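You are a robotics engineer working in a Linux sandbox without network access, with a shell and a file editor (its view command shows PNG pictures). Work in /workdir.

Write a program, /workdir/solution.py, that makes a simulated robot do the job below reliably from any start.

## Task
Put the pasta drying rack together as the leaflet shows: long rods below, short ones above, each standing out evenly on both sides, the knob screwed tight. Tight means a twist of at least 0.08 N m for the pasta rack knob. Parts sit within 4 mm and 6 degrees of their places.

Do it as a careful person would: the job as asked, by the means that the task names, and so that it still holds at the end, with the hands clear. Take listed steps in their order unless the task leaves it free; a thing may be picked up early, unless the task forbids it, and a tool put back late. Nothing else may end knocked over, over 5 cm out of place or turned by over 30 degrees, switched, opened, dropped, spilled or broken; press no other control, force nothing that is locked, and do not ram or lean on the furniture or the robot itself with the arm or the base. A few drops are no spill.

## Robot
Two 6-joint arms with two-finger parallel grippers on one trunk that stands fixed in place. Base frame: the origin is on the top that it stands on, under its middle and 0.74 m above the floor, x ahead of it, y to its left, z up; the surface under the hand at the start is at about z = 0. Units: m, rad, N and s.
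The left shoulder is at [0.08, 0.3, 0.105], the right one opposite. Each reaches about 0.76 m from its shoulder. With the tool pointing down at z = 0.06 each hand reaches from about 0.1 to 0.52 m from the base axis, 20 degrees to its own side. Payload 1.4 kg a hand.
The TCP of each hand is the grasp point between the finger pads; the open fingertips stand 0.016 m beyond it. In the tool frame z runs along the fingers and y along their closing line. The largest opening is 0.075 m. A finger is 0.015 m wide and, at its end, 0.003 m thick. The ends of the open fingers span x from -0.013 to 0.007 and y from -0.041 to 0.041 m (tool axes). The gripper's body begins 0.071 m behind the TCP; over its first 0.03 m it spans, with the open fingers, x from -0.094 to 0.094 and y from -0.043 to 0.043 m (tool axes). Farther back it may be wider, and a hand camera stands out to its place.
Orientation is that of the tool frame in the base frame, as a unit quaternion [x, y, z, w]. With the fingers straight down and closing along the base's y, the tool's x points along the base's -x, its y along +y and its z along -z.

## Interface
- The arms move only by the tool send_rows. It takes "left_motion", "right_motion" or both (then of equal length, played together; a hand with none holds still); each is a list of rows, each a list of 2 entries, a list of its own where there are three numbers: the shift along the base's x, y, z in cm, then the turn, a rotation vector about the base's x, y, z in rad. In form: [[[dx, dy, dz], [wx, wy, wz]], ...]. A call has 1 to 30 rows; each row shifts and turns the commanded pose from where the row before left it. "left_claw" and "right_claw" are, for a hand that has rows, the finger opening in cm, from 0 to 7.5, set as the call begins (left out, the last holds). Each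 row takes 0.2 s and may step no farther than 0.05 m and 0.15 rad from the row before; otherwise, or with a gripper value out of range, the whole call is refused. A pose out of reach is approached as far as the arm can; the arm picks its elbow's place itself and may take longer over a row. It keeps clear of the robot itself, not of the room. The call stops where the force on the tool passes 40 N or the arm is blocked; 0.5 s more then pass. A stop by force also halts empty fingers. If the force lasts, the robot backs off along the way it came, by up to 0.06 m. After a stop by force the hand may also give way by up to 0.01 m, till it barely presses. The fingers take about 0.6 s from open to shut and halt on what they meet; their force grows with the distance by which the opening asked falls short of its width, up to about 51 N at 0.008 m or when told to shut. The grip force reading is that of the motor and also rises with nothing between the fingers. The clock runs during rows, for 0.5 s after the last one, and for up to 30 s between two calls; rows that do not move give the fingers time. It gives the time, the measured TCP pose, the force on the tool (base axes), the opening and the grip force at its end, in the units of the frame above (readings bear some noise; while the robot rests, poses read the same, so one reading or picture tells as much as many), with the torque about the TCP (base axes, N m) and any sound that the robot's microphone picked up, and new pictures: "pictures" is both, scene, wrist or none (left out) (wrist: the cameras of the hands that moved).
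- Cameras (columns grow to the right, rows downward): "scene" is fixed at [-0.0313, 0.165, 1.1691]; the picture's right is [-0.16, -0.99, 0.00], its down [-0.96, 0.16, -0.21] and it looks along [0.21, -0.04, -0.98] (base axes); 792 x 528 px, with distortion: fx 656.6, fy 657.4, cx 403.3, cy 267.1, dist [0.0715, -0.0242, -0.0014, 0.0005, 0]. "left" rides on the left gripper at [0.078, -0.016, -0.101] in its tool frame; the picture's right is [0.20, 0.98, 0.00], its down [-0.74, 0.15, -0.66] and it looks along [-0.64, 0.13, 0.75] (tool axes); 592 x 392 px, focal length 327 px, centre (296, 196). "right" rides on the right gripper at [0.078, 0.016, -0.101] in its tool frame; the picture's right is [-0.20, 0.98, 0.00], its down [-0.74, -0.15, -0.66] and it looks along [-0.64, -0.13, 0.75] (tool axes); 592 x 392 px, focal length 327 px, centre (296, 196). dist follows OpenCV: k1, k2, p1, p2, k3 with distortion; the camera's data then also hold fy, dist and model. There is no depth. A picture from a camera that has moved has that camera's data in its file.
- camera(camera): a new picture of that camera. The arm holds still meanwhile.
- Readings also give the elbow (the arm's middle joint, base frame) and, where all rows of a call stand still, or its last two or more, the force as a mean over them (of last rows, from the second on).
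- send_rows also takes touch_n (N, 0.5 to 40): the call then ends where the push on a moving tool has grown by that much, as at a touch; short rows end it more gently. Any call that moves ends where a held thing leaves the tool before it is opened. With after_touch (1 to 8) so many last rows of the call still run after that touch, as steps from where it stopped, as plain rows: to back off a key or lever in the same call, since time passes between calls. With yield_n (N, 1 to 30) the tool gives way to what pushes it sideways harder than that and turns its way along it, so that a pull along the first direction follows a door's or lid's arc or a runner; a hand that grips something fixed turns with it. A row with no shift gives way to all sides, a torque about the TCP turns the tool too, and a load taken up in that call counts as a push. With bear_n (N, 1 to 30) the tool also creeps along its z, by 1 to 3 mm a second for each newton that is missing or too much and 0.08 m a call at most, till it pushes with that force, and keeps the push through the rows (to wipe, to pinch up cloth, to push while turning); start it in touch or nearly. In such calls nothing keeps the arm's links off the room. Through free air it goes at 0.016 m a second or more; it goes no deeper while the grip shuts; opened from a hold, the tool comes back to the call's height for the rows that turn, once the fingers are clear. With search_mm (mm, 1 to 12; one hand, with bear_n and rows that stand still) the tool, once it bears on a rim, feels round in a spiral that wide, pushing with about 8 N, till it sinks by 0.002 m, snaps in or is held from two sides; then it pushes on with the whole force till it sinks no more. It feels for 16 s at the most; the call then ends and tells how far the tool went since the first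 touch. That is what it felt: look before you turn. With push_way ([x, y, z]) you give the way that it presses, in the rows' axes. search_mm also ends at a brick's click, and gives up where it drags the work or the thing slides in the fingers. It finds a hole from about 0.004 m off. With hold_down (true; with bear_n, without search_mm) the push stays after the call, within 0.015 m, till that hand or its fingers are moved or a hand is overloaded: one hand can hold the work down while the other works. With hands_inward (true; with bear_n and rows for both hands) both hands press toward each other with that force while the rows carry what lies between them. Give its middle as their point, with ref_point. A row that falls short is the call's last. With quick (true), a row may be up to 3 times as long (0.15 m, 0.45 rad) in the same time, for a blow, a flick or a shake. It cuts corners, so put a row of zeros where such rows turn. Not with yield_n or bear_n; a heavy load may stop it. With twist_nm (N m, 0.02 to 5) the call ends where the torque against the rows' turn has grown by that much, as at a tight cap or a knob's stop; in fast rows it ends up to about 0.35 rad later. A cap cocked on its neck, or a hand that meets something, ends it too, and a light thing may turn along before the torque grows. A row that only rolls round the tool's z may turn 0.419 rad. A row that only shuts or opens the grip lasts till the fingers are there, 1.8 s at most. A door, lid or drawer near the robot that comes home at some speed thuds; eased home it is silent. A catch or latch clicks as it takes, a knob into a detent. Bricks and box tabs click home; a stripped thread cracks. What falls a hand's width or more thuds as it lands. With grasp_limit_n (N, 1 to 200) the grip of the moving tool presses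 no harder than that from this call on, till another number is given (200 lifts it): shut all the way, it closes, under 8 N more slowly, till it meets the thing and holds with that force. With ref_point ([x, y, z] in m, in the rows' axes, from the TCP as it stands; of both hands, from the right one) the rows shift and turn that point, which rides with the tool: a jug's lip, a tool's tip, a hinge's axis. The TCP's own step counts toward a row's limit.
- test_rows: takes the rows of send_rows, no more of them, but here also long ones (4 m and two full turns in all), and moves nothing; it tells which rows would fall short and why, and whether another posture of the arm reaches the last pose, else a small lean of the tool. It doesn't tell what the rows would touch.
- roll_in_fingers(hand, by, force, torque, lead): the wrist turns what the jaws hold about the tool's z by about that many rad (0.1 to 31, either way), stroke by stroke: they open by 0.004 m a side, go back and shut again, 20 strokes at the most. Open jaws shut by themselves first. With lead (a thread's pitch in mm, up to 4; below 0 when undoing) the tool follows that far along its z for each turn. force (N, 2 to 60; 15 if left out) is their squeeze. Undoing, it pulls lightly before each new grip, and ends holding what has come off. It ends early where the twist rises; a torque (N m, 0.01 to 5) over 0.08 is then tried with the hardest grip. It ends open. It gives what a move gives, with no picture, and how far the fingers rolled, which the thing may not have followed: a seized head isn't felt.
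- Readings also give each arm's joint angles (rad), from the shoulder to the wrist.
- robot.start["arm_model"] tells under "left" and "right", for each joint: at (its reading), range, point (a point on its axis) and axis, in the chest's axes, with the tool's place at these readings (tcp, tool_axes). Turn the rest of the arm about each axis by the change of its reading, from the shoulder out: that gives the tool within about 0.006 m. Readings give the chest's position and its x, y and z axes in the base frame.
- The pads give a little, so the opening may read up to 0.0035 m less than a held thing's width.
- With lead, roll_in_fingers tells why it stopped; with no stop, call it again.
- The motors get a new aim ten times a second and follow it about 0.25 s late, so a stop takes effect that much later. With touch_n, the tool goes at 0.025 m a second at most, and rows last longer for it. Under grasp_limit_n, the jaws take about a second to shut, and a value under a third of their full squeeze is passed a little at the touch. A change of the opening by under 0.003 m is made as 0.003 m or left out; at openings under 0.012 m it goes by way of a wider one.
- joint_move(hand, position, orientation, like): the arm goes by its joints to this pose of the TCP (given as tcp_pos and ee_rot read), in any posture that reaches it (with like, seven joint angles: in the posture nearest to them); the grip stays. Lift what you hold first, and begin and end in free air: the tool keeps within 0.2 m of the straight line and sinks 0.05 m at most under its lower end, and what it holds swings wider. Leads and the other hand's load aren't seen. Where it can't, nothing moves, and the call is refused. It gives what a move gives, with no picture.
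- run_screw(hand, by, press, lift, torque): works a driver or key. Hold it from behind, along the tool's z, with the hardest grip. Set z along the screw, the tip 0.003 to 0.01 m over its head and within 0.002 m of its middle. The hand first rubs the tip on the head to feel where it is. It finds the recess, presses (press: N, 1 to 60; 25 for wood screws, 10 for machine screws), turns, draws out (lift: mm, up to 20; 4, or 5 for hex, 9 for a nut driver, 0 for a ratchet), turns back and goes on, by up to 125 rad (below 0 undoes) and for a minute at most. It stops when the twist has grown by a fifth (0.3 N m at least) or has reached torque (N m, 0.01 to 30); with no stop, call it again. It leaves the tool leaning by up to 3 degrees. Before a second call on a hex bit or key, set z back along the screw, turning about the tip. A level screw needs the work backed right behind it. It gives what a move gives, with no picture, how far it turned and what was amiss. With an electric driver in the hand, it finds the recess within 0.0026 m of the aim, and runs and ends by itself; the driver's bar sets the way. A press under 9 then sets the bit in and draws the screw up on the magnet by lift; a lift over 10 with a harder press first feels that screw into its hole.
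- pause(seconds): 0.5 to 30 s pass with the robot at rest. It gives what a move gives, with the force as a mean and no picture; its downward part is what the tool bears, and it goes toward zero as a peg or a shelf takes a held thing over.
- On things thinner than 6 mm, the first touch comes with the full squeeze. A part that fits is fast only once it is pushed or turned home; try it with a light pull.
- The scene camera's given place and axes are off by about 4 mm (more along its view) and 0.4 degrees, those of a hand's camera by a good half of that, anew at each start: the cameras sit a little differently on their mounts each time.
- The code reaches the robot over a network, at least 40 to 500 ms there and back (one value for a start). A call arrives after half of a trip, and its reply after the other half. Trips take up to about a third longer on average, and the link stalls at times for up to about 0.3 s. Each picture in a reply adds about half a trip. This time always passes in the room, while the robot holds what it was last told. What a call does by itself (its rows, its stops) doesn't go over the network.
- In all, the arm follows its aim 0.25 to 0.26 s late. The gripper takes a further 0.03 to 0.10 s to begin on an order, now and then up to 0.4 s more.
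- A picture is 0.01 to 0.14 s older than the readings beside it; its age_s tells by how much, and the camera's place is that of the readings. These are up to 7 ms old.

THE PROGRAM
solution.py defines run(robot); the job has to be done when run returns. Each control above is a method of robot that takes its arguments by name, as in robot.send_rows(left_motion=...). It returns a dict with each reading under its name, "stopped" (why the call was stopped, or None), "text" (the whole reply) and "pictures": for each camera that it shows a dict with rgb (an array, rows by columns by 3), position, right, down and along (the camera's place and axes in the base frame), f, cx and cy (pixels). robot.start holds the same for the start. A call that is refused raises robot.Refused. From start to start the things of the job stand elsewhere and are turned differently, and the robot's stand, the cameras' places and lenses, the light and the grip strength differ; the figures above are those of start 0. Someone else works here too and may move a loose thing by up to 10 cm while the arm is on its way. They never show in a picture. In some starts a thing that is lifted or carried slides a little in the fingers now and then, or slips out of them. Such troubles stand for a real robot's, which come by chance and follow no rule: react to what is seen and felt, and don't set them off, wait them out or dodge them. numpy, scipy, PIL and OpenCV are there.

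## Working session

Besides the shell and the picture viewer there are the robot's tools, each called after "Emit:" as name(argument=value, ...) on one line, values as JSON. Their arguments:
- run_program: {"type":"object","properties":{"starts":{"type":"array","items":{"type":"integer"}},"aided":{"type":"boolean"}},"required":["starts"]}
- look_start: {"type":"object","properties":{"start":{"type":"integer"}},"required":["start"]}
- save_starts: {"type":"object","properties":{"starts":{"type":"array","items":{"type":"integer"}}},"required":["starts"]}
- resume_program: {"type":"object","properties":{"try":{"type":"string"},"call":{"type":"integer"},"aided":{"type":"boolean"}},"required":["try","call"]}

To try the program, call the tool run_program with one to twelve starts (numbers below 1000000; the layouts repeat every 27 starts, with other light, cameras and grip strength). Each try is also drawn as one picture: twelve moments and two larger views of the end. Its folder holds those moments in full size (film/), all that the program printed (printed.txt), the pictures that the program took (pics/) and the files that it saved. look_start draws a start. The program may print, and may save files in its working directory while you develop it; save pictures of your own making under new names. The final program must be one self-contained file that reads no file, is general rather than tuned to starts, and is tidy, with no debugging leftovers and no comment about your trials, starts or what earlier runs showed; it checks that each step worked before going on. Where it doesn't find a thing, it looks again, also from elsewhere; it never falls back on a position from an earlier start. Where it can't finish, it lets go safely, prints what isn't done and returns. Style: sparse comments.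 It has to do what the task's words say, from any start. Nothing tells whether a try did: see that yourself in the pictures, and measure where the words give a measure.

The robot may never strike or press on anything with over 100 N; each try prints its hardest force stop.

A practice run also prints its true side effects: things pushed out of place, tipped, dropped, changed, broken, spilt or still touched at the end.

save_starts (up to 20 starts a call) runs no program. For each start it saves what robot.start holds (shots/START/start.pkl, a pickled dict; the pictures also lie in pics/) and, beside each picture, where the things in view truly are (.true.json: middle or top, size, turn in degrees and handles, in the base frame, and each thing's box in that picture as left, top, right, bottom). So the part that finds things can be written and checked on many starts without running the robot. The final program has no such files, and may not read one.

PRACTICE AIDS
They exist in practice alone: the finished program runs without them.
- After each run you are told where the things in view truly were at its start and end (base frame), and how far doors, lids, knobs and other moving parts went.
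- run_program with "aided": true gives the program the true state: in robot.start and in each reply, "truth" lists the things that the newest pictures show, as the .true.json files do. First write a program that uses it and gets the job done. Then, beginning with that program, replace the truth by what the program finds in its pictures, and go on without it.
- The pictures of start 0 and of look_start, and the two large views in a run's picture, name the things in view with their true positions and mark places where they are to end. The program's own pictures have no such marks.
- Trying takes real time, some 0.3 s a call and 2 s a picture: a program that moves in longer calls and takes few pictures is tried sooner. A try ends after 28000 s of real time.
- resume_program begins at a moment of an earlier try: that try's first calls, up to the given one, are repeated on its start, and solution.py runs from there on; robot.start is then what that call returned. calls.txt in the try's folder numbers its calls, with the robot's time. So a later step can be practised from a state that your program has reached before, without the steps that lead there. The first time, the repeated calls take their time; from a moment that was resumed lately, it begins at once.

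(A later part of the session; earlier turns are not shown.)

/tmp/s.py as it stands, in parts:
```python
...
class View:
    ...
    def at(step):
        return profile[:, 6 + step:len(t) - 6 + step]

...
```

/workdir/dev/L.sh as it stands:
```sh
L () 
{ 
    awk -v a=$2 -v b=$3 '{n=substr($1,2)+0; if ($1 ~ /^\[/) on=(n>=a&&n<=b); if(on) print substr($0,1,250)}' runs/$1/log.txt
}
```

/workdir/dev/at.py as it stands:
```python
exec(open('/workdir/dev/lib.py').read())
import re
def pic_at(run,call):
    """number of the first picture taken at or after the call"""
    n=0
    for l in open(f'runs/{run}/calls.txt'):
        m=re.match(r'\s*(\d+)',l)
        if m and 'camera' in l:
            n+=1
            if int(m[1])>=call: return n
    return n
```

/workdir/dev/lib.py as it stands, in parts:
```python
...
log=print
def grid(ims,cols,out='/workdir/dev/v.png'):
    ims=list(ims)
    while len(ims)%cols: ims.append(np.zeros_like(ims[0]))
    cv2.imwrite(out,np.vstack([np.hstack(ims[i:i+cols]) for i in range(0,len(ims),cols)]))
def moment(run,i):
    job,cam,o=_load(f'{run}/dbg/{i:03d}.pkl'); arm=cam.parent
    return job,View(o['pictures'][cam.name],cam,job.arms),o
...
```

```bash
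cd /workdir; cat dev/src/f*.py dev/src/g*.py
```

```text
# ---------------------------------------------------------------- both arms among the things on the table

PARKS = np.array([[swung, *fold, 0, 0] for fold in ((-0.6, 1.65, 1.25), (-0.45, 1.25, 1.3), (-0.15, 0.65, 1.3))
                  for swung in (0, 0.5, 1, 1.5)])
Guess = namedtuple('Guess', 'merit matches worst surprise jolted slides state')


class Cell:
    """Finds ways and viewpoints for the arms and keeps the belief in step with the pictures."""

    def __init__(self, robot):
        self.robot, self.belief, self.dice = robot, Belief(), np.random.default_rng(0)
        self.arms = [Arm(self, name) for name in ('left', 'right')]
        self.scene_camera = Thing(self.belief, 'scene')
        self.scene_camera.put(camera_pose(robot.start['pictures']['scene']), spread([4, 4, 8], 0.4))
        picture = robot.start['pictures']['left']
        self.lens, self.picture_size = (picture['f'], np.array([picture['cx'], picture['cy']])), np.shape(picture['rgb'])[:2]
        self.things, self.rack, self.at_hand = [], [], None
        self.bounds = np.array([[-0.25, -0.45, 0.06], [0.44, 0.43, 1]])

    def add(self, name, shape):
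        self.things.append(Thing(self.belief, name, shape))
        return self.things[-1]

    def other(self, arm):
        return self.arms[arm is self.arms[0]]

    def stranger(self, arm):
        """The other arm's balls, widened by the distance that the robot keeps between its arms."""
        other = self.other(arm)
        return other.balls(load=other.load()) + [0, 0, 0, 0.016]

    def obstacles(self, *without, rack_move=np.eye(4)):
        without = [*without, *(arm.held for arm in self.arms)]
        return {thing: rack_move @ thing.pose if thing in self.rack else thing.pose
                for thing in self.things if thing.known and thing not in without}

    def clearance(self, arm, q, obstacles, opening=None, load=None, touch=None, strangers=NO_BALLS):
        """The least gap of each posture. Given things that the load may touch, it and the fingers may come near to all."""
        balls = arm.balls(q, opening, arm.load() if load is None else load)
        moving = np.delete(balls, [ARM_END - 2, ARM_END - 1], -2)
        centres, radii = moving[..., :3], moving[..., 3]
        index = np.arange(radii.shape[-1])
        carried = index >= ARM_END - 2
        close, outer = ((index < FINGER_END) | carried) & (touch is not None), (index < HAND_END) | carried
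        gaps = centres[..., 2] - radii + close * (0.004 + carried)
        for thing, T in obstacles.items():
            apart = thing.shape.distance(carry(inverse(T), centres)) - radii
            gaps = np.minimum(gaps, apart + carried * (thing in (touch or ())))
        gaps *= np.where(close, 4, 1)
        room = np.minimum(centres - self.bounds[0], self.bounds[1] - centres).min(-1) - radii + 0.025
        own = ball_gaps(moving[..., outer, :], balls[..., WRIST_END + 1:ARM_END, :]).min(-1) - 0.012
        return np.minimum(np.min([gaps, room, ball_gaps(moving, np.vstack([BODY, strangers])) - 0.01], (0, -1)), own)

    def ease(self, arm, T, obstacles, load=None, **how):
        """Near 1 where the hand can take pose T with room to spare; below 0 where it cannot."""
        ease = arm.room(T)
        able = ease > 0
        if able.any():
            load = load[able] if np.ndim(load) > 2 else load
            ease[able] = np.minimum(ease[able], self.clearance(arm, arm.posture(T[able]), obstacles, load=load, **how) / 0.03 - 0.1)
        return np.tanh(ease)

    def route(self, arm, goal):
        """Postures that lead to the goal, from trees grown at both ends; None if there is no way."""
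        start, load = arm.joints, arm.load() + np.outer(norm(arm.load()[:, :3], axis=1), [0, 0, 0, 0.04])
        how = dict(obstacles=self.obstacles(), load=load, strangers=self.stranger(arm))
        ends, caution = np.array([start, goal]), 1
        tight = self.clearance(arm, ends, **how) - 0.002
        if tight[1] < -0.008:
            return None

        def between(a, b):
            return np.linspace(a, b, int(norm(b - a) / 0.035) + 2)

        def free(postures):
            need = np.minimum(0.018 + 0.017 * caution ** 2, (tight + 0.06 * caution * norm(postures[:, None] - ends, axis=2)).min(1))
            return (self.clearance(arm, postures, **how) > need) & (joint_room(postures) > min(0, *joint_room(ends) - 0.01))

        def grow(branch, target):
            """The branch led on toward the target, and some way along what stops it."""
            ahead = between(branch[-1], target)
            branch = np.vstack([branch, ahead[1:np.cumprod(free(ahead)).sum()]])
            for _ in range(min(int(norm(target - branch[-1]) / 0.035), 12)):
                steps = unit(unit(target - branch[-1]) + self.dice.normal(size=(50, 6)) * np.linspace(0.1, 1.5, 50)[:, None])
                branch = np.vstack([branch, (branch[-1] + 0.035 * steps)[free(branch[-1] + 0.035 * steps)][:1]])
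            return branch

        if free(between(start, goal)).all():
            return between(start, goal)
        trees = [ends[:1]], [ends[1:]]
        for i in range(300):
            mine, theirs, caution = trees[i % 2], trees[1 - i % 2], 0.98 * caution
            blend = self.dice.dirichlet([1, 1, 1]) @ [start, goal, np.r_[ends[i % 2, 0], -0.4, 1.2, 1, ends[i % 2, 4:]]]
            target = np.clip(blend + self.dice.normal(0, min(0.1 + i / 60, 0.8), 6), JOINT_LOW + 0.15, JOINT_HIGH - 0.15)
            target[2] = np.clip(target[2], 0.6, 2.7)
            mine.append(grow(min(mine, key=lambda branch: norm(branch[-1] - target)), target))
            near = min(theirs, key=lambda branch: norm(branch[-1] - mine[-1][-1]))
            bridge = between(mine[-1][-1], near[-1])
            if free(bridge).all():
                path = np.vstack([mine[-1], bridge, near[::-1]])[::1 - 2 * (i % 2)]
                for _ in range(30):
                    j, k = np.sort(self.dice.integers(-5, len(path) + 5, 2)).clip(0, len(path) - 1)
                    if free(between(path[j], path[k])).all():
                        path = np.vstack([path[:j], between(path[j], path[k]), path[k:]])
                return path
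        return None

    def travel(self, arm, goal, opening=None):
        """Drives the arm to the goal, slowly where it is tight, if there is a way; tells whether there was."""
        for _ in range(3):
            path = self.route(arm, goal)
            if path is None:
                break
            gaps = minimum_filter1d(self.clearance(arm, path, self.obstacles()), 7)
            with suppress(Shortfall):
                arm.drive(path, 0.3 + 0.7 * ramp(gaps, 0.012, 0.045), opening)
                arm.learn(arm.links(goal)[6])
                return True
        return False

    def move(self, arm, goal, opening=None):
        other, balls = self.other(arm), arm.balls(goal, load=arm.load())
        self.make_room(other, balls)
        if not self.travel(arm, goal, opening):
            if not other.busy:
                self.park(other, balls)
            if other.busy or not self.travel(arm, goal, opening):
                raise Setback(f'no free way for the {arm.name} arm')

    def make_room(self, arm, balls):
        if not arm.busy and ball_gaps(arm.balls()[:ARM_END - 3], balls).min() < 0.05:
            self.park(arm, balls)

    def park(self, arm, balls=NO_BALLS):
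        postures = PARKS * [arm.side, 1, 1, 1, 1, 1]
        gaps = self.clearance(arm, postures, self.obstacles(), strangers=np.vstack([self.stranger(arm), self.other(arm).claim, balls]))
        if not any(self.travel(arm, goal) for goal in postures[np.argsort(-np.minimum(gaps, 0.045), kind='stable')[:4]]):
            raise Setback(f'the {arm.name} arm cannot get out of the way')

    def reserve(self, arm, poses):
        """Keeps the other arm away from where this one is going to work."""
        arm.claim = np.vstack(arm.balls(arm.posture(np.array(poses)), OPEN, arm.load()))
        self.make_room(self.other(arm), arm.claim)

    def picture(self, arm=None):
        """A view from an arm's camera or from the scene camera."""
        camera = arm.camera if arm else self.scene_camera
        picture = self.robot.camera(camera=camera.name)['pictures'][camera.name]
        if arm:
            arm.take_reading(joints_for(arm.side, camera_pose(picture) @ inverse(camera_mount(arm.side))))
        return View(picture, camera, self.arms)

    def in_sight(self, arm, cameras, points):
        """For each camera pose, the share of the points that it would show."""
        hand = [pixels(camera_mount(arm.side), solid, *self.lens)[0] for solid in gripper_solids(OPEN)]
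        free = shrink(paint(np.ones(self.picture_size, np.float32), hand), 25)
        shown = sample(free, pixels(cameras, points, *self.lens)[0]) > 0.9
        eyes = cameras[:, None, :3, 3]
        for thing in self.things:
            for drum in thing.shape.drums * thing.known:
                back = inverse(thing.pose)
                own = thing.shape.distance(carry(back, points)) < 0.005
                shown &= own | ~hits_drum(carry(back, eyes), carry(back, points), drum, 0.003)
        for ball in self.other(arm).balls():
            t = np.sum((ball[:3] - eyes) * (points - eyes), -1) / np.sum((points - eyes) ** 2, -1)
            shown &= norm(eyes + (points - eyes) * t.clip(0, 1)[..., None] - ball[:3], axis=-1) > ball[3]
        return shown.mean(1)

    def viewpoint(self, arm, points, distance, dislike):
        """A posture from which the arm's camera shows the points, and its cost."""
        n, middle, found, (f, centre) = 16000, points.mean(0), [], self.lens
        strangers = np.vstack([self.stranger(arm), self.other(arm).claim])
        for slack in (0, 0.3, 0.6, 1, 1, 1):
            wide = 105 + 125 * slack
            rays = unit(np.c_[self.dice.uniform((-wide, 45 - centre[1]), (wide, 0), (n, 2)) / f, np.ones(n)])
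            R = Rotation.from_quat(self.dice.normal(size=(n, 4))).as_matrix()
            far = self.dice.uniform(distance[0], distance[1] + 0.2 * slack, (n, 1))
            cameras = frame(R, middle - (R @ rays[..., None])[..., 0] * far)
            tools = cameras @ inverse(arm.camera.seen_from(arm))
            ease = self.ease(arm, tools, self.obstacles(), opening=OPEN, strangers=strangers)
            found.append([values[ease > 0.45 - 0.15 * slack] for values in (cameras, tools, ease)])
            cameras, tools, ease = map(np.concatenate, zip(*found))
            if len(tools) > 20:
                break
        if not len(tools):
            return None, np.inf
        q, sight = arm.posture(tools), cameras[:, :3, 3] - middle
        strain = 0.5 * (1 - ease) + 0.2 * norm(q - arm.joints, axis=1) + ramp(abs(q[:, 0]), 1.1, 1.7) + ramp(tools[:, 2, 2], 0.1, 0.6)
        cost = 4 * (1 - self.in_sight(arm, cameras, points)) + 3 * norm(sight, axis=1) + strain + dislike(unit(sight), q)
        return q[cost.argmin()], cost.min()

    def look_at(self, points, distance, dislike, arm=None):
        """Takes the given arm, or the better of the free ones, to where it sees the points."""
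        arms, blocked = [arm] if arm else [free for free in self.arms if not free.busy], None
        for _ in range(4):
            offers = [(*self.viewpoint(a, points, distance, dislike), a) for a in arms]
            q, _, arm = min(offers, key=lambda offer: offer[1] + 3 * (offer[2] is blocked))
            try:
                if q is not None:
                    self.move(arm, q, opening=OPEN)
                    return self.picture(arm)
            except Setback:
                blocked = arm
        raise Setback('no place to look from')

    def look_round(self, points, axis, slant, sights, distance=(0.13, 0.38)):
        """Looks at a slant to the axis, from a side that the list of sights does not hold yet, and adds it."""
        def dislike(sight, _):
            alike = [(unit(np.cross(sight, axis)) @ unit(np.cross(old, axis))) ** 2 + 0.3 * sight @ old for old in sights]
            return 2.5 * abs(sight @ axis - slant) + 2.5 * sum(alike) / max(len(sights), 1)

        view = self.look_at(points, distance, dislike)
        sights.append(unit(view.pose[:3, 3] - points.mean(0)))
        return view

    def jolt(self, thing):
        """Allows for the thing having slid in the fingers, or having been pushed a little."""
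        if thing.parent in self.arms:
            thing.parent.doubt_hold(5, 10)
        else:
            thing = self.rack[0] if thing in self.rack else thing
            thing.loosen(level_doubt(thing.pose, thing.shape, [8, 8, 0], [0, 0, 5]))

    def track(self, view, *things, possible=lambda: True):
        """Fits the things to the view; gives the matches of those that it really shows."""
        before, known = self.belief.state, [thing for thing in self.things if thing.known]
        view.pose = view.camera.pose
        things = [thing for thing in things if np.sum(contour(view, thing, known)[3] == OUTLINE) > 8]
        rods = [thing for thing in things if isinstance(thing.shape, Rod)]

        def attempt(rough=False, jolted=None, slides=()):
            self.belief.state = before
            if jolted:
                self.jolt(jolted)
            for rod, by in slides:
                rod.displace(slide(Z, by))
                rod.loosen(spread([0, 0, 2 + min(abs(by) / MM / 2, 10)], 0))
            matches, surprise = fit(view, things, known, rough)
            merit = 9 * possible() + sum(match.share() + 0.4 * (match.thing in rods) * match.ends() for match in matches)
            merit -= surprise / 200 + 0.15 * bool(jolted) + sum(0.05 if rod is self.at_hand else 0.3 for rod, _ in slides)
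            return Guess(merit, dict(zip(things, matches)), min(matches, key=lambda match: match.share(OUTLINE)),
                         surprise, jolted, slides, self.belief.state)

        def adopt(*guesses):
            guess = max(guesses, key=lambda guess: guess.merit)
            self.belief.state = guess.state
            view.pose = view.camera.pose
            return guess

        while things:
            best = adopt(attempt(True), attempt())
            if best.worst.share() < 0.7 or best.surprise > 30:
                best = adopt(best, attempt(True, best.worst.thing))
            for rod in rods:
                if rod in things and best.matches[rod].ends() < (0.8 if rod is self.at_hand else 0.5):
                    by = scan_axis(view, rod, known) + (self.belief.x - before[0])[rod.slot][2]
                    if rod is self.at_hand or abs(by) > 0.006:
                        moved = attempt(False, best.jolted, [*best.slides, (rod, by)])
                        best = adopt(best, moved) if moved.matches[rod].ends() > 0.65 else adopt(best)
            if best.worst.share(OUTLINE) > 0.5 and best.surprise < 60:
                return best.matches
            things.remove(best.worst.thing)
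        self.belief.state = before
        view.pose = view.camera.pose
        return {}


# ---------------------------------------------------------------- finding the parts

TABLE = lattice(np.arange(0, 0.72, 0.006), np.arange(-0.8, 0.8, 0.006), [0])


def from_above(sight, _):
    return 2 * ramp(sight[:, 2], 0.8, 0.3)


class Bench(Cell):
    """The cell with the rack's parts, and how to find them."""

    def __init__(self, robot):
        super().__init__(robot)
        self.foot, self.post, self.knob = self.add('foot', Foot()), self.add('post', Post()), self.add('knob', Knob())
        long, short = Rod(LONG), Rod(SHORT)
        self.rods = [self.add('long rod', long) for _ in range(4)] + [self.add('short rod', short) for _ in range(3)]
        self.rests = [self.add('long rods', Rest(LONG, 4)), self.add('short rods', Rest(SHORT, 3))]
        self.leaflet = self.add('leaflet', Leaflet())
        self.rack, self.unsure = [self.foot], {self.post, self.knob}

    def survey(self):
        scenes = [self.picture()]
        for arm in self.arms:
            if self.foot.known or arm.pose[2, 3] > 0.2:
                self.park(arm)
            else:
                arm.glide(shift([-0.08, 0, 0.03]) @ arm.pose, 1)
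                arm.drive(np.linspace(arm.joints, PARKS[0], 20))
        scenes.append(self.picture())
        self.find(self.foot, scenes[:], 0.25 * EX, 0.45, least=0.4)
        views = scenes + [view for arm in self.arms for view in self.study_rack(5, arm)[-2:]]
        self.track(self.picture(), self.foot)
        for view in scenes:
            view.pose = self.scene_camera.pose
        middle = self.foot.pose[:3, 3]
        self.find(self.leaflet, views, middle + [0.25, 0.25, 0], least=0.62)
        for rest, rods, side in zip(self.rests, (self.rods[:4], self.rods[4:]), (1, -1)):
            self.find(rest, views, middle + 0.3 * side * EY)
            for rod, T in zip(rods, rest.pose @ rest.shape.seats):
                rod.put(T, level_doubt(T, rod.shape, [2, 2, 0.3], [0.1, 0.1, 0.4]), rest)
        self.find(self.post, views, middle + [0.2, -0.25, 0])
        self.find(self.knob, views, middle - 0.35 * EY)
        self.widen_bounds()

    def widen_bounds(self):
        """The table is free as far out as things lie on it, and a little beyond."""
        spots = np.vstack([carry(thing.pose, thing.shape.solids[0]) for thing in self.things])
        self.bounds[0, 1:] = min(self.bounds[0, 1], -0.55, spots[:, 1].min() - 0.15), -1
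        self.bounds[1, :2] = 0.72, max(self.bounds[1, 1], spots[:, 1].max() + 0.05)

    def find(self, thing, views, near, within=0.8, least=0.5):
        """Scans the views for the thing, and adds views of the likeliest unseen places until it shows."""
        shape = thing.shape
        family = self.rack if thing is self.foot else [other for other in self.things if thing in (other, other.parent)]
        if shape.colour != 'wood':
            family += self.rests
        places = TABLE[norm((TABLE - near)[:, :2], axis=1) < within]
        hope = np.exp(-norm(places - near, axis=1) / 0.25)
        for _ in range(10):
            for view in views:
                view.blank([other for other in self.things if other.known and other not in family])
            T, score = scan_table(views, shape, places)
            if score > least:
                return thing.put(T, level_doubt(T, shape, [10, 10, 0.2], [0.05, 0.05, 3]))
            seen = sum(sample(view.free, view.project(places)[0]) * (1 if view.camera.parent else 0.3) for view in views)
            hint = 3 * (norm((places - carry(T, shape.middle))[:, :2], axis=1) < 0.02) if score > 0.3 else 0
            spot = places[np.argmax(hope * (1 + hint) / (seen + 0.3))]
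            hope *= ramp(norm(places - spot, axis=1), -0.01, 0.2)
            views.append(self.look_at(spot + lathe([(0.06, 0), (0.15, 0)], 8), (0.3, 0.7), from_above))
        raise Setback(f'the {thing.name} cannot be found')

    def search(self, thing, **how):
        """Finds a thing that is not where it was."""
        near, views = carry(thing.pose, thing.shape.middle) * [1, 1, 0], [self.picture()]
        for arm in self.arms:
            if not arm.busy:
                self.park(arm)
        self.find(thing, views + [self.picture()], near, **how)

    def study_rack(self, count, arm=None):
        """Fits the rack, and with it the arms' errors, to so many unlike views; gives them."""
        views, postures = [], []

        def dislike(sight, q):
            slant = from_above(sight, q) if len(self.rack) == 1 else 2 * abs(sight[:, 2] - 0.5)
            return slant + sum(1.6 * np.exp(-norm(q - p, axis=1)) for p in postures)

        for _ in range(count + 4):
            near = len(views) > 1
            profile = [(0.02, FOOT_HEIGHT), (0.06 if near else 0.1, FOOT_HEIGHT)] + [(0.02, 0.12), (0.02, 0.22)] * (len(self.rack) > 1)
            view = self.look_at(carry(self.foot.pose, lathe(profile, 8)), (0.18 if near else 0.25, 0.55), dislike, arm)
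            postures.append(view.camera.parent.joints)
            if self.track_rack(view).keys() & {self.foot, self.post}:
                views.append(view)
            else:
                self.search(self.foot, within=0.3, least=0.4)
            if len(views) == count:
                self.unsure.discard(self.foot)
                return views
        raise Setback('the foot is not where it was seen')

    def track_rack(self, view):
        """Fits the rack to the view, however it has been turned; gives the matches."""
        for thing in self.rack[1:]:
            thing.loosen(spread([0.1, 0.1, 0.3], 0.5) if thing in self.rods else spread([0.05, 0.05, 0], 0.15))  # play
        before, foot = self.belief.state, self.foot
        if not self.track(view, *self.rack[:2]):
            foot.loosen(spread([25, 25, 0], 0))
            pushed = self.belief.state
            if self.track(view, *self.rack[:2]):
                before = pushed
        rods, scores = [rod for rod in self.rods if rod in self.rack], []
        for _ in range(60):
            holes = Match(view, self.rack[:2][-1], self.rack, 2).share(HOLE_RIM)
            scores.append(holes + sum(rate([view], rod.shape, rod.pose) for rod in rods))
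            foot.displace(turn(Z, 3 * DEG))

        def attempt(steps):
            self.belief.state = before
            if steps:
                foot.displace(turn(Z, 3 * DEG * ((steps + 42) % 60 - 42)))
                foot.loosen(spread([3, 3, 0], [0, 0, 6]))
            seen = self.track(view, *self.rack)
            return sum(match.share() + match.share(HOLE_RIM) + match.ends() / 2 for match in seen.values()), seen, self.belief.state

        guesses = {0, np.argmax(scores) * (max(scores) > 1.1 * scores[0] + 0.05)}
        _, matches, self.belief.state = max(map(attempt, guesses), key=lambda guess: guess[0])
        view.pose = view.camera.pose
        return matches

    def lose(self, thing):
        """Takes it that the thing has fallen, most likely straight down."""
        thing.put(slide(Z, REST_HEIGHT - carry(thing.pose, thing.shape.middle)[2]) @ thing.pose, spread(10, 3))
        self.unsure.add(thing)

    def locate(self, thing):
        if thing not in self.unsure:
            return
        if thing is self.foot:
            self.study_rack(2)
        elif not self.study(thing):
            self.search(thing)
            if not self.study(thing):
                raise Setback(f'it is not clear how the {thing.name} lies')
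        self.unsure.discard(thing)

    def study(self, thing):
        """Looks at a loose part from unlike sides until two views agree on how it lies."""
        shape, sights, seen = thing.shape, [], False
        for _ in range(5):
            points = carry(thing.pose, np.vstack(shape.balls[:, None, :3] + 0.015 * np.vstack([np.eye(3), -np.eye(3)])))
            view = self.look_round(points, EZ, 0.6 if thing is self.knob else 0.8, sights, (0.16, 0.45))
            before = self.belief.state

            def merit(T):
                self.belief.state = before
                if T is not None:
                    thing.put(T, level_doubt(T, shape, [12, 12, 8], 4))
                match = self.track(view, thing).get(thing)
                if not match:
                    return 0
                return match.share(OUTLINE) + match.share(HOLE_RIM) + rate([view], shape, thing.pose) + 0.06 * (T is None)

            best = max([None] * seen + shape.lookalikes(thing.pose), key=merit)
            if merit(best):
                if best is None:
                    thing.ground()
                    return True
                seen = True
            elif not seen:
                break
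        return False
```

```bash
cd /workdir; cat dev/t71.py; python dev/t71.py 035 | cut -c1-260
```

```text
exec(open('/workdir/dev/at.py').read())
for d in sorted(sum((glob.glob(f'runs/{r}*') for r in sys.argv[1:]),[])):
    L=open(d+'/log.txt').read().split('\n')
    a=[int(l.split()[0][1:]) for l in L if 'measure knob' in l][:1]; e=[int(l.split()[0][1:]) for l in L if 'CHECKPOINT fit_knob' in l]
    if not e: continue
    R=[]
    for i in range(pic_at(d[5:],a[-1])+4,pic_at(d[5:],e[0])):
        b=_load(f'{d}/dbg/{i+1:03d}.pkl')[0]
        R.append((bearing(b.foot.pose[:3,0])/DEG,(b.knob.seen_from(b.post)[2,3]-POST_LENGTH)*1e3))
    R=np.array(R); D=-wrap(np.diff(R[:,0]),360); k=np.argmax(abs(D)>4)
    print(d[5:],len(R),'drag from',k,' '.join(f'{x:.0f}' for x in D[k:]),'| h',np.round(R[0,1],1),' '.join(f'{x:.1f}' for x in R[k:,1]))
035_start112 22 drag from 19 65 103 | h 5.9 0.4 0.0 -0.3
035_start113 25 drag from 22 19 101 | h 5.8 0.3 0.1 -0.2
035_start114 26 drag from 23 80 89 | h 5.8 0.2 -0.3 -0.5
035_start115 39 drag from 19 42 2 -1 0 0 -0 0 0 -0 -0 -0 0 -0 -0 0 -0 -0 44 90 | h 5.7 0.1 0.0 -0.0 -0.2 -0.2 0.0 0.1 0.0 0.1 0.3 0.1 0.2 0.2 0.2 -0.5 -0.2 -0.1 -0.1 -0.2 -0.3
035_start116 22 drag from 19 17 92 | h 5.9 0.3 0.2 -0.1
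035_start117 22 drag from 19 35 90 | h 5.9 0.4 0.0 -0.2
035_start118 24 drag from 19 15 2 23 98 | h 5.9 0.3 0.1 -0.0 0.3 0.0
035_start119 25 drag from 22 17 57 | h 5.9 0.2 0.0 -0.1
035_start120 22 drag from 19 43 95 | h 5.9 0.3 0.2 -0.0
035_start121 25 drag from 22 19 74 | h 5.8 0.2 -0.0 -0.3
035_start122 25 drag from 22 15 90 | h 5.9 0.5 0.2 0.0
035_start123 25 drag from 22 11 90 | h 5.8 0.5 0.1 -0.2
```

```bash
cd /workdir; cat dev/at.py; sed -n 1,60p dev/lib.py; . dev/L.sh; grep -n "knob" runs/035_start115/log.txt | cut -c1-200 | grep -v TRUTH | tail -20
```

```text
exec(open('/workdir/dev/lib.py').read())
import re
def pic_at(run,call):
    """number of the first picture taken at or after the call"""
    n=0
    for l in open(f'runs/{run}/calls.txt'):
        m=re.match(r'\s*(\d+)',l)
        if m and 'camera' in l:
            n+=1
            if int(m[1])>=call: return n
    return n
import glob,pickle,sys,os,json,time
os.environ['OPENBLAS_NUM_THREADS']='1'
for f in sorted(glob.glob('/workdir/dev/src/*.py'))+['/workdir/dev/harness.py']: exec(compile(open(f).read(),f,'exec'))
log=print
def grid(ims,cols,out='/workdir/dev/v.png'):
    ims=list(ims)
    while len(ims)%cols: ims.append(np.zeros_like(ims[0]))
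    cv2.imwrite(out,np.vstack([np.hstack(ims[i:i+cols]) for i in range(0,len(ims),cols)]))
def moment(run,i):
    job,cam,o=_load(f'{run}/dbg/{i:03d}.pkl'); arm=cam.parent
    return job,View(o['pictures'][cam.name],cam,job.arms),o
class Fake:
    def __init__(s,n): s.start=pickle.load(open(f'/workdir/shots/{n}/start.pkl','rb'))
def old_view(b,run,i):
    """replays picture i of an old run into bench b"""
    job,cam,o=_load(f'{run}/dbg/{i:03d}.pkl')
    for a,c in zip(b.arms,job.arms): a.take_reading(c.read); a.trail=c.trail; a.terms=a.error_terms(a.read,a.trail); a.opening=c.opening
    arm={a.name:a for a in b.arms}.get(cam.name)
    return View(o['pictures'][cam.name],arm.camera if arm else b.scene_camera,b.arms),o
def truths(s):
    th={}
    for f in glob.glob(f'/workdir/shots/{s}/pics/*.true.json'):
        for t in json.load(open(f))['things']: th[(t['name'],tuple(t['centre']))]=t
    if s==3: th[1]=dict(name='leaflet',centre=[0.651,0.392,0],yaw=-94)
    if s==26: th[1]=dict(name='leaflet',centre=[0.66,0.40,0],yaw=-90)
    return list(th.values())
def layout(s,cls=None):
    """a job with everything at its true place"""
    b=(cls or Job)(Fake(s)); th=truths(s); g=lambda n:[t for t in th if t['name'].endswith(n)]
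    P=lambda t,d=0:shift(np.array(t['centre'])*[1,1,0])@turn(Z,(t['yaw']+d)*DEG); z=spread(1,0.3)
    b.foot.put(P(g('foot')[0]),z); b.knob.put(P(g('knob')[0]),z); b.post.put(P(g('post')[0],41)@b.post.shape.restings[0],z)
    b.leaflet.put(P(g('leaflet')[0],90)@slide(X,-0.0965),z)
    for rest,rods,n in zip(b.rests,(b.rods[:4],b.rods[4:]),('long drying rod','short drying rod')):
        rest.put(P(sorted(g(n),key=lambda t:t['centre'][0])[1]),z)
        for rod,T in zip(rods,rest.pose@rest.shape.seats): rod.put(T,z,rest)
    b.widen_bounds()
    for a in b.arms: a.take_reading(PARKS[0].copy())
    return b
def zoom(v,p,half=40,sc=7,things=(),pts=()):
    c=v.project(np.array(p))[0]; M=np.array([[sc,0,sc*(half-c[0])],[0,sc,sc*(half-c[1])]])
    im=cv2.warpAffine(v.rgb.clip(0,255).astype(np.uint8)[:,:,::-1],M,(2*half*sc,)*2,flags=cv2.INTER_CUBIC)
    U=[contour(v,t,[t])[1] for t in things]+([v.project(np.array(pts))[0]] if len(pts) else [])
    for uv in U:
        for u in uv: cv2.circle(im,tuple(int(x) for x in (M@np.r_[u,1]).clip(-1e4,1e4)),1,(0,255,0),-1)
    return im
def assemble(b,n=7):
    z=spread(1,0.3); b.post.put(b.foot.pose@slide(Z,FOOT_HEIGHT),z,b.foot)
    for rod,H in list(zip(b.rods,HOLES))[:n]: rod.put(b.post.pose@H,z,b.post)
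def plan_view(b,extra=(),sc=520):
    """top and side sketch of a job's belief"""
    ims=[]
    for view in (0,1):
        im=np.full((520 if view==0 else 330,760,3),255,np.uint8)
        P=(lambda p:(int(380-p[1]*sc),int(400-p[0]*sc))) if view==0 else (lambda p:(int(380-p[1]*sc),int(320-p[2]*sc)))
        for t in b.things:
            if t.known:
                for s in t.shape.solids: cv2.polylines(im,[cv2.convexHull(np.array([P(p) for p in carry(t.pose,s)]))],True,(0,90,160),1)
        for balls,c in [(MAST,(0,0,0))]+[(a.balls(load=a.load()),c) for a,c in zip(b.arms,((200,0,0),(0,150,0)))]+[(e,(0,0,255)) for e in extra]:
            for q in balls: cv2.circle(im,P(q),int(q[3]*sc),c,1)
        ims.append(im)
1451:[769 2222s]    fit 240.3 left surprise 18 foot n23 0.96/0.00 d1.0 | post n132 0.94/0.00 d0.9 | long rod n26 0.69/0.25 d0.8 | long rod n101 0.95/1.00 d0.8 | long rod n86 0.98/0.25 d0.6 | knob n28 
1452:[769 2222s]    fit 240.4 left surprise 18 foot n23 0.96/0.00 d1.0 | post n132 0.94/0.00 d0.9 | long rod n26 0.69/0.25 d0.8 | long rod n101 0.95/1.00 d0.8 | long rod n86 0.98/0.25 d0.6 | knob n28 
1453:[769 2222s]    fit 240.5 left surprise 16 foot n23 0.96/0.00 d1.4 | post n132 0.93/0.00 d1.3 | long rod n26 0.65/0.25 d1.1 | long rod n101 0.95/1.00 d1.0 | long rod n86 0.99/0.25 d0.9 | knob n28 
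1464:[774 2239s]    fit 242.3 left surprise 15 foot n21 1.00/0.00 d2.5 | post n99 0.82/0.00 d2.4 | long rod n58 0.98/1.00 d2.2 | long rod n110 1.00/1.00 d2.4 | knob n27 0.85/0.00 d1.7 | long rod n103 
1465:[774 2239s]    fit 242.4 left surprise 15 foot n21 1.00/0.00 d2.5 | post n99 0.82/0.00 d2.4 | long rod n58 0.98/1.00 d2.2 | long rod n110 1.00/1.00 d2.4 | knob n27 0.85/0.00 d1.7 | long rod n103 
1468:[777 2252s]    fit 243.3 right surprise 8 foot n26 1.00/0.00 d0.3 | post n141 0.99/0.00 d0.3 | long rod n61 0.98/0.94 d0.3 | long rod n45 1.00/0.00 d0.4 | long rod n96 0.97/1.00 d0.6 | knob n11 0
1469:[777 2252s]    fit 243.4 right surprise 8 foot n26 1.00/0.00 d0.3 | post n141 0.99/0.00 d0.3 | long rod n61 0.98/0.94 d0.3 | long rod n45 1.00/0.00 d0.4 | long rod n96 0.97/1.00 d0.6 | knob n11 0
1476:[780 2262s]    fit 244.3 right surprise 8 foot n21 0.95/0.00 d0.4 | post n106 0.98/0.00 d0.4 | long rod n38 1.00/0.00 d0.6 | long rod n96 0.97/1.00 d0.9 | knob n42 1.00/0.00 d1.3 | long rod n124 
1477:[780 2262s]    fit 244.4 right surprise 8 foot n21 0.95/0.00 d0.4 | post n106 0.98/0.00 d0.4 | long rod n38 1.00/0.00 d0.6 | long rod n96 0.97/1.00 d0.9 | knob n42 1.00/0.00 d1.3 | long rod n124 
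1480:[782 2270s]    fit 245.3 right surprise 9 foot n37 1.00/0.00 d0.5 | post n138 0.95/0.00 d0.5 | long rod n58 0.95/0.92 d0.3 | long rod n104 1.00/1.00 d0.4 | long rod n84 0.95/0.88 d0.3 | knob n14 
1481:[782 2270s]    fit 245.4 right surprise 9 foot n37 1.00/0.00 d0.5 | post n138 0.95/0.00 d0.5 | long rod n58 0.95/0.92 d0.3 | long rod n104 1.00/1.00 d0.4 | long rod n84 0.95/0.88 d0.3 | knob n14 
1488:[784 2277s]    fit 246.3 right surprise 10 post n61 1.00/0.00 d0.7 | long rod n26 1.00/1.00 d0.7 | long rod n41 1.00/0.25 d0.8 | knob n48 1.00/0.00 d0.6 | long rod n39 0.79/0.33 d1.0 | short rod 
1489:[784 2277s]    fit 246.4 right surprise 10 post n61 1.00/0.00 d0.7 | long rod n26 1.00/1.00 d0.7 | long rod n41 1.00/0.25 d0.8 | knob n48 1.00/0.00 d0.6 | long rod n39 0.79/0.33 d1.0 | short rod 
1500:[788 2291s]    fit 248.3 right surprise 9 post n91 1.00/0.00 d0.5 | long rod n64 0.91/0.67 d1.0 | knob n35 1.00/0.00 d1.4 | long rod n27 0.89/0.00 d1.1 | short rod n122 0.98/0.98 d1.2 | short rod
1501:[788 2291s]    fit 248.4 right surprise 9 post n91 1.00/0.00 d0.5 | long rod n64 0.91/0.67 d1.0 | knob n35 1.00/0.00 d1.4 | long rod n27 0.89/0.00 d1.1 | short rod n122 0.98/0.98 d1.2 | short rod
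1512:[792 2304s]    fit 250.3 left surprise 18 foot n34 1.00/0.00 d2.4 | post n113 0.97/0.00 d2.2 | long rod n49 0.61/0.57 d1.6 | long rod n68 0.99/1.00 d1.8 | knob n12 0.79/0.00 d0.8 | long rod n108 
1513:[792 2304s]    fit 250.4 left surprise 18 foot n34 1.00/0.00 d2.4 | post n113 0.97/0.00 d2.2 | long rod n49 0.61/0.57 d1.6 | long rod n68 0.99/1.00 d1.8 | knob n12 0.79/0.00 d0.8 | long rod n108 
1514:[792 2304s]    fit 250.5 left surprise 13 foot n34 1.00/0.00 d2.3 | post n113 0.97/0.00 d2.2 | long rod n49 0.63/0.57 d1.6 | long rod n68 0.99/1.00 d1.8 | knob n12 0.71/0.00 d0.7 | long rod n108 
1517:[795 2315s]    fit 251.3 right surprise 14 foot n34 1.00/0.00 d0.4 | post n53 0.87/0.00 d0.5 | long rod n61 1.00/1.00 d0.5 | long rod n91 1.00/1.00 d0.4 | long rod n55 1.00/1.00 d0.6 | knob n38 0
1518:[795 2315s]    fit 251.4 right surprise 14 foot n34 1.00/0.00 d0.4 | post n53 0.87/0.00 d0.5 | long rod n61 1.00/1.00 d0.5 | long rod n91 1.00/1.00 d0.4 | long rod n55 1.00/1.00 d0.6 | knob n38 0
```

```bash
cd /workdir; cat > dev/t72.py <<'E'
exec(open('/workdir/dev/at.py').read())
d='runs/035_start115'
L=open(d+'/log.txt').read().split('\n')
a=[int(l.split()[0][1:]) for l in L if 'measure knob' in l][:1]
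i0=pic_at(d[5:],a[-1])+4
ims=[]
for k in (18,19,20,21,22,23,24,25,26):
    b,v,o=moment(d[5:],i0+k)
    im=np.ascontiguousarray(v.rgb.clip(0,255).astype(np.uint8)[:,:,::-1]); cv2.putText(im,f'{k} pic {i0+k}',(5,20),0,0.6,(0,255,0),2)
    ims.append(cv2.resize(im,None,fx=0.7,fy=0.7))
grid(ims,3)
E
python dev/t72.py
```

```text
Traceback (most recent call last):
  File "/workdir/dev/t72.py", line 8, in <module>
    b,v,o=moment(d[5:],i0+k)
          ~~~~~~^^^^^^^^^^^^
  File "<string>", line 10, in moment
  File "/workdir/dev/harness.py", line 14, in _load
    def _load(name): return _Unpick(open(name, 'rb')).load()
                                    ~~~~^^^^^^^^^^^^
FileNotFoundError: [Errno 2] No such file or directory: '035_start115/dbg/182.pkl'
```

View /workdir/dev/v.png

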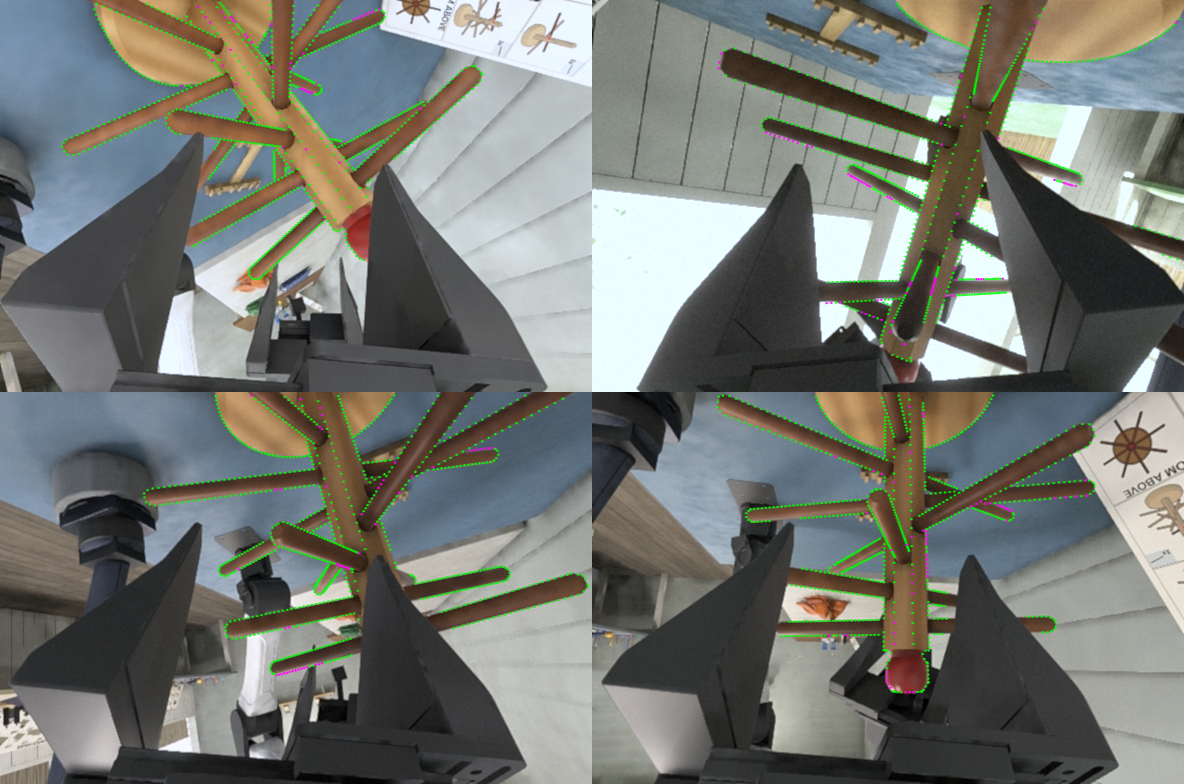

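```bash
cd /workdir; sed -i 's/moment(d\[5:\],/moment(d,/' dev/t72.py; python dev/t72.py
```

```text
(no output)
```

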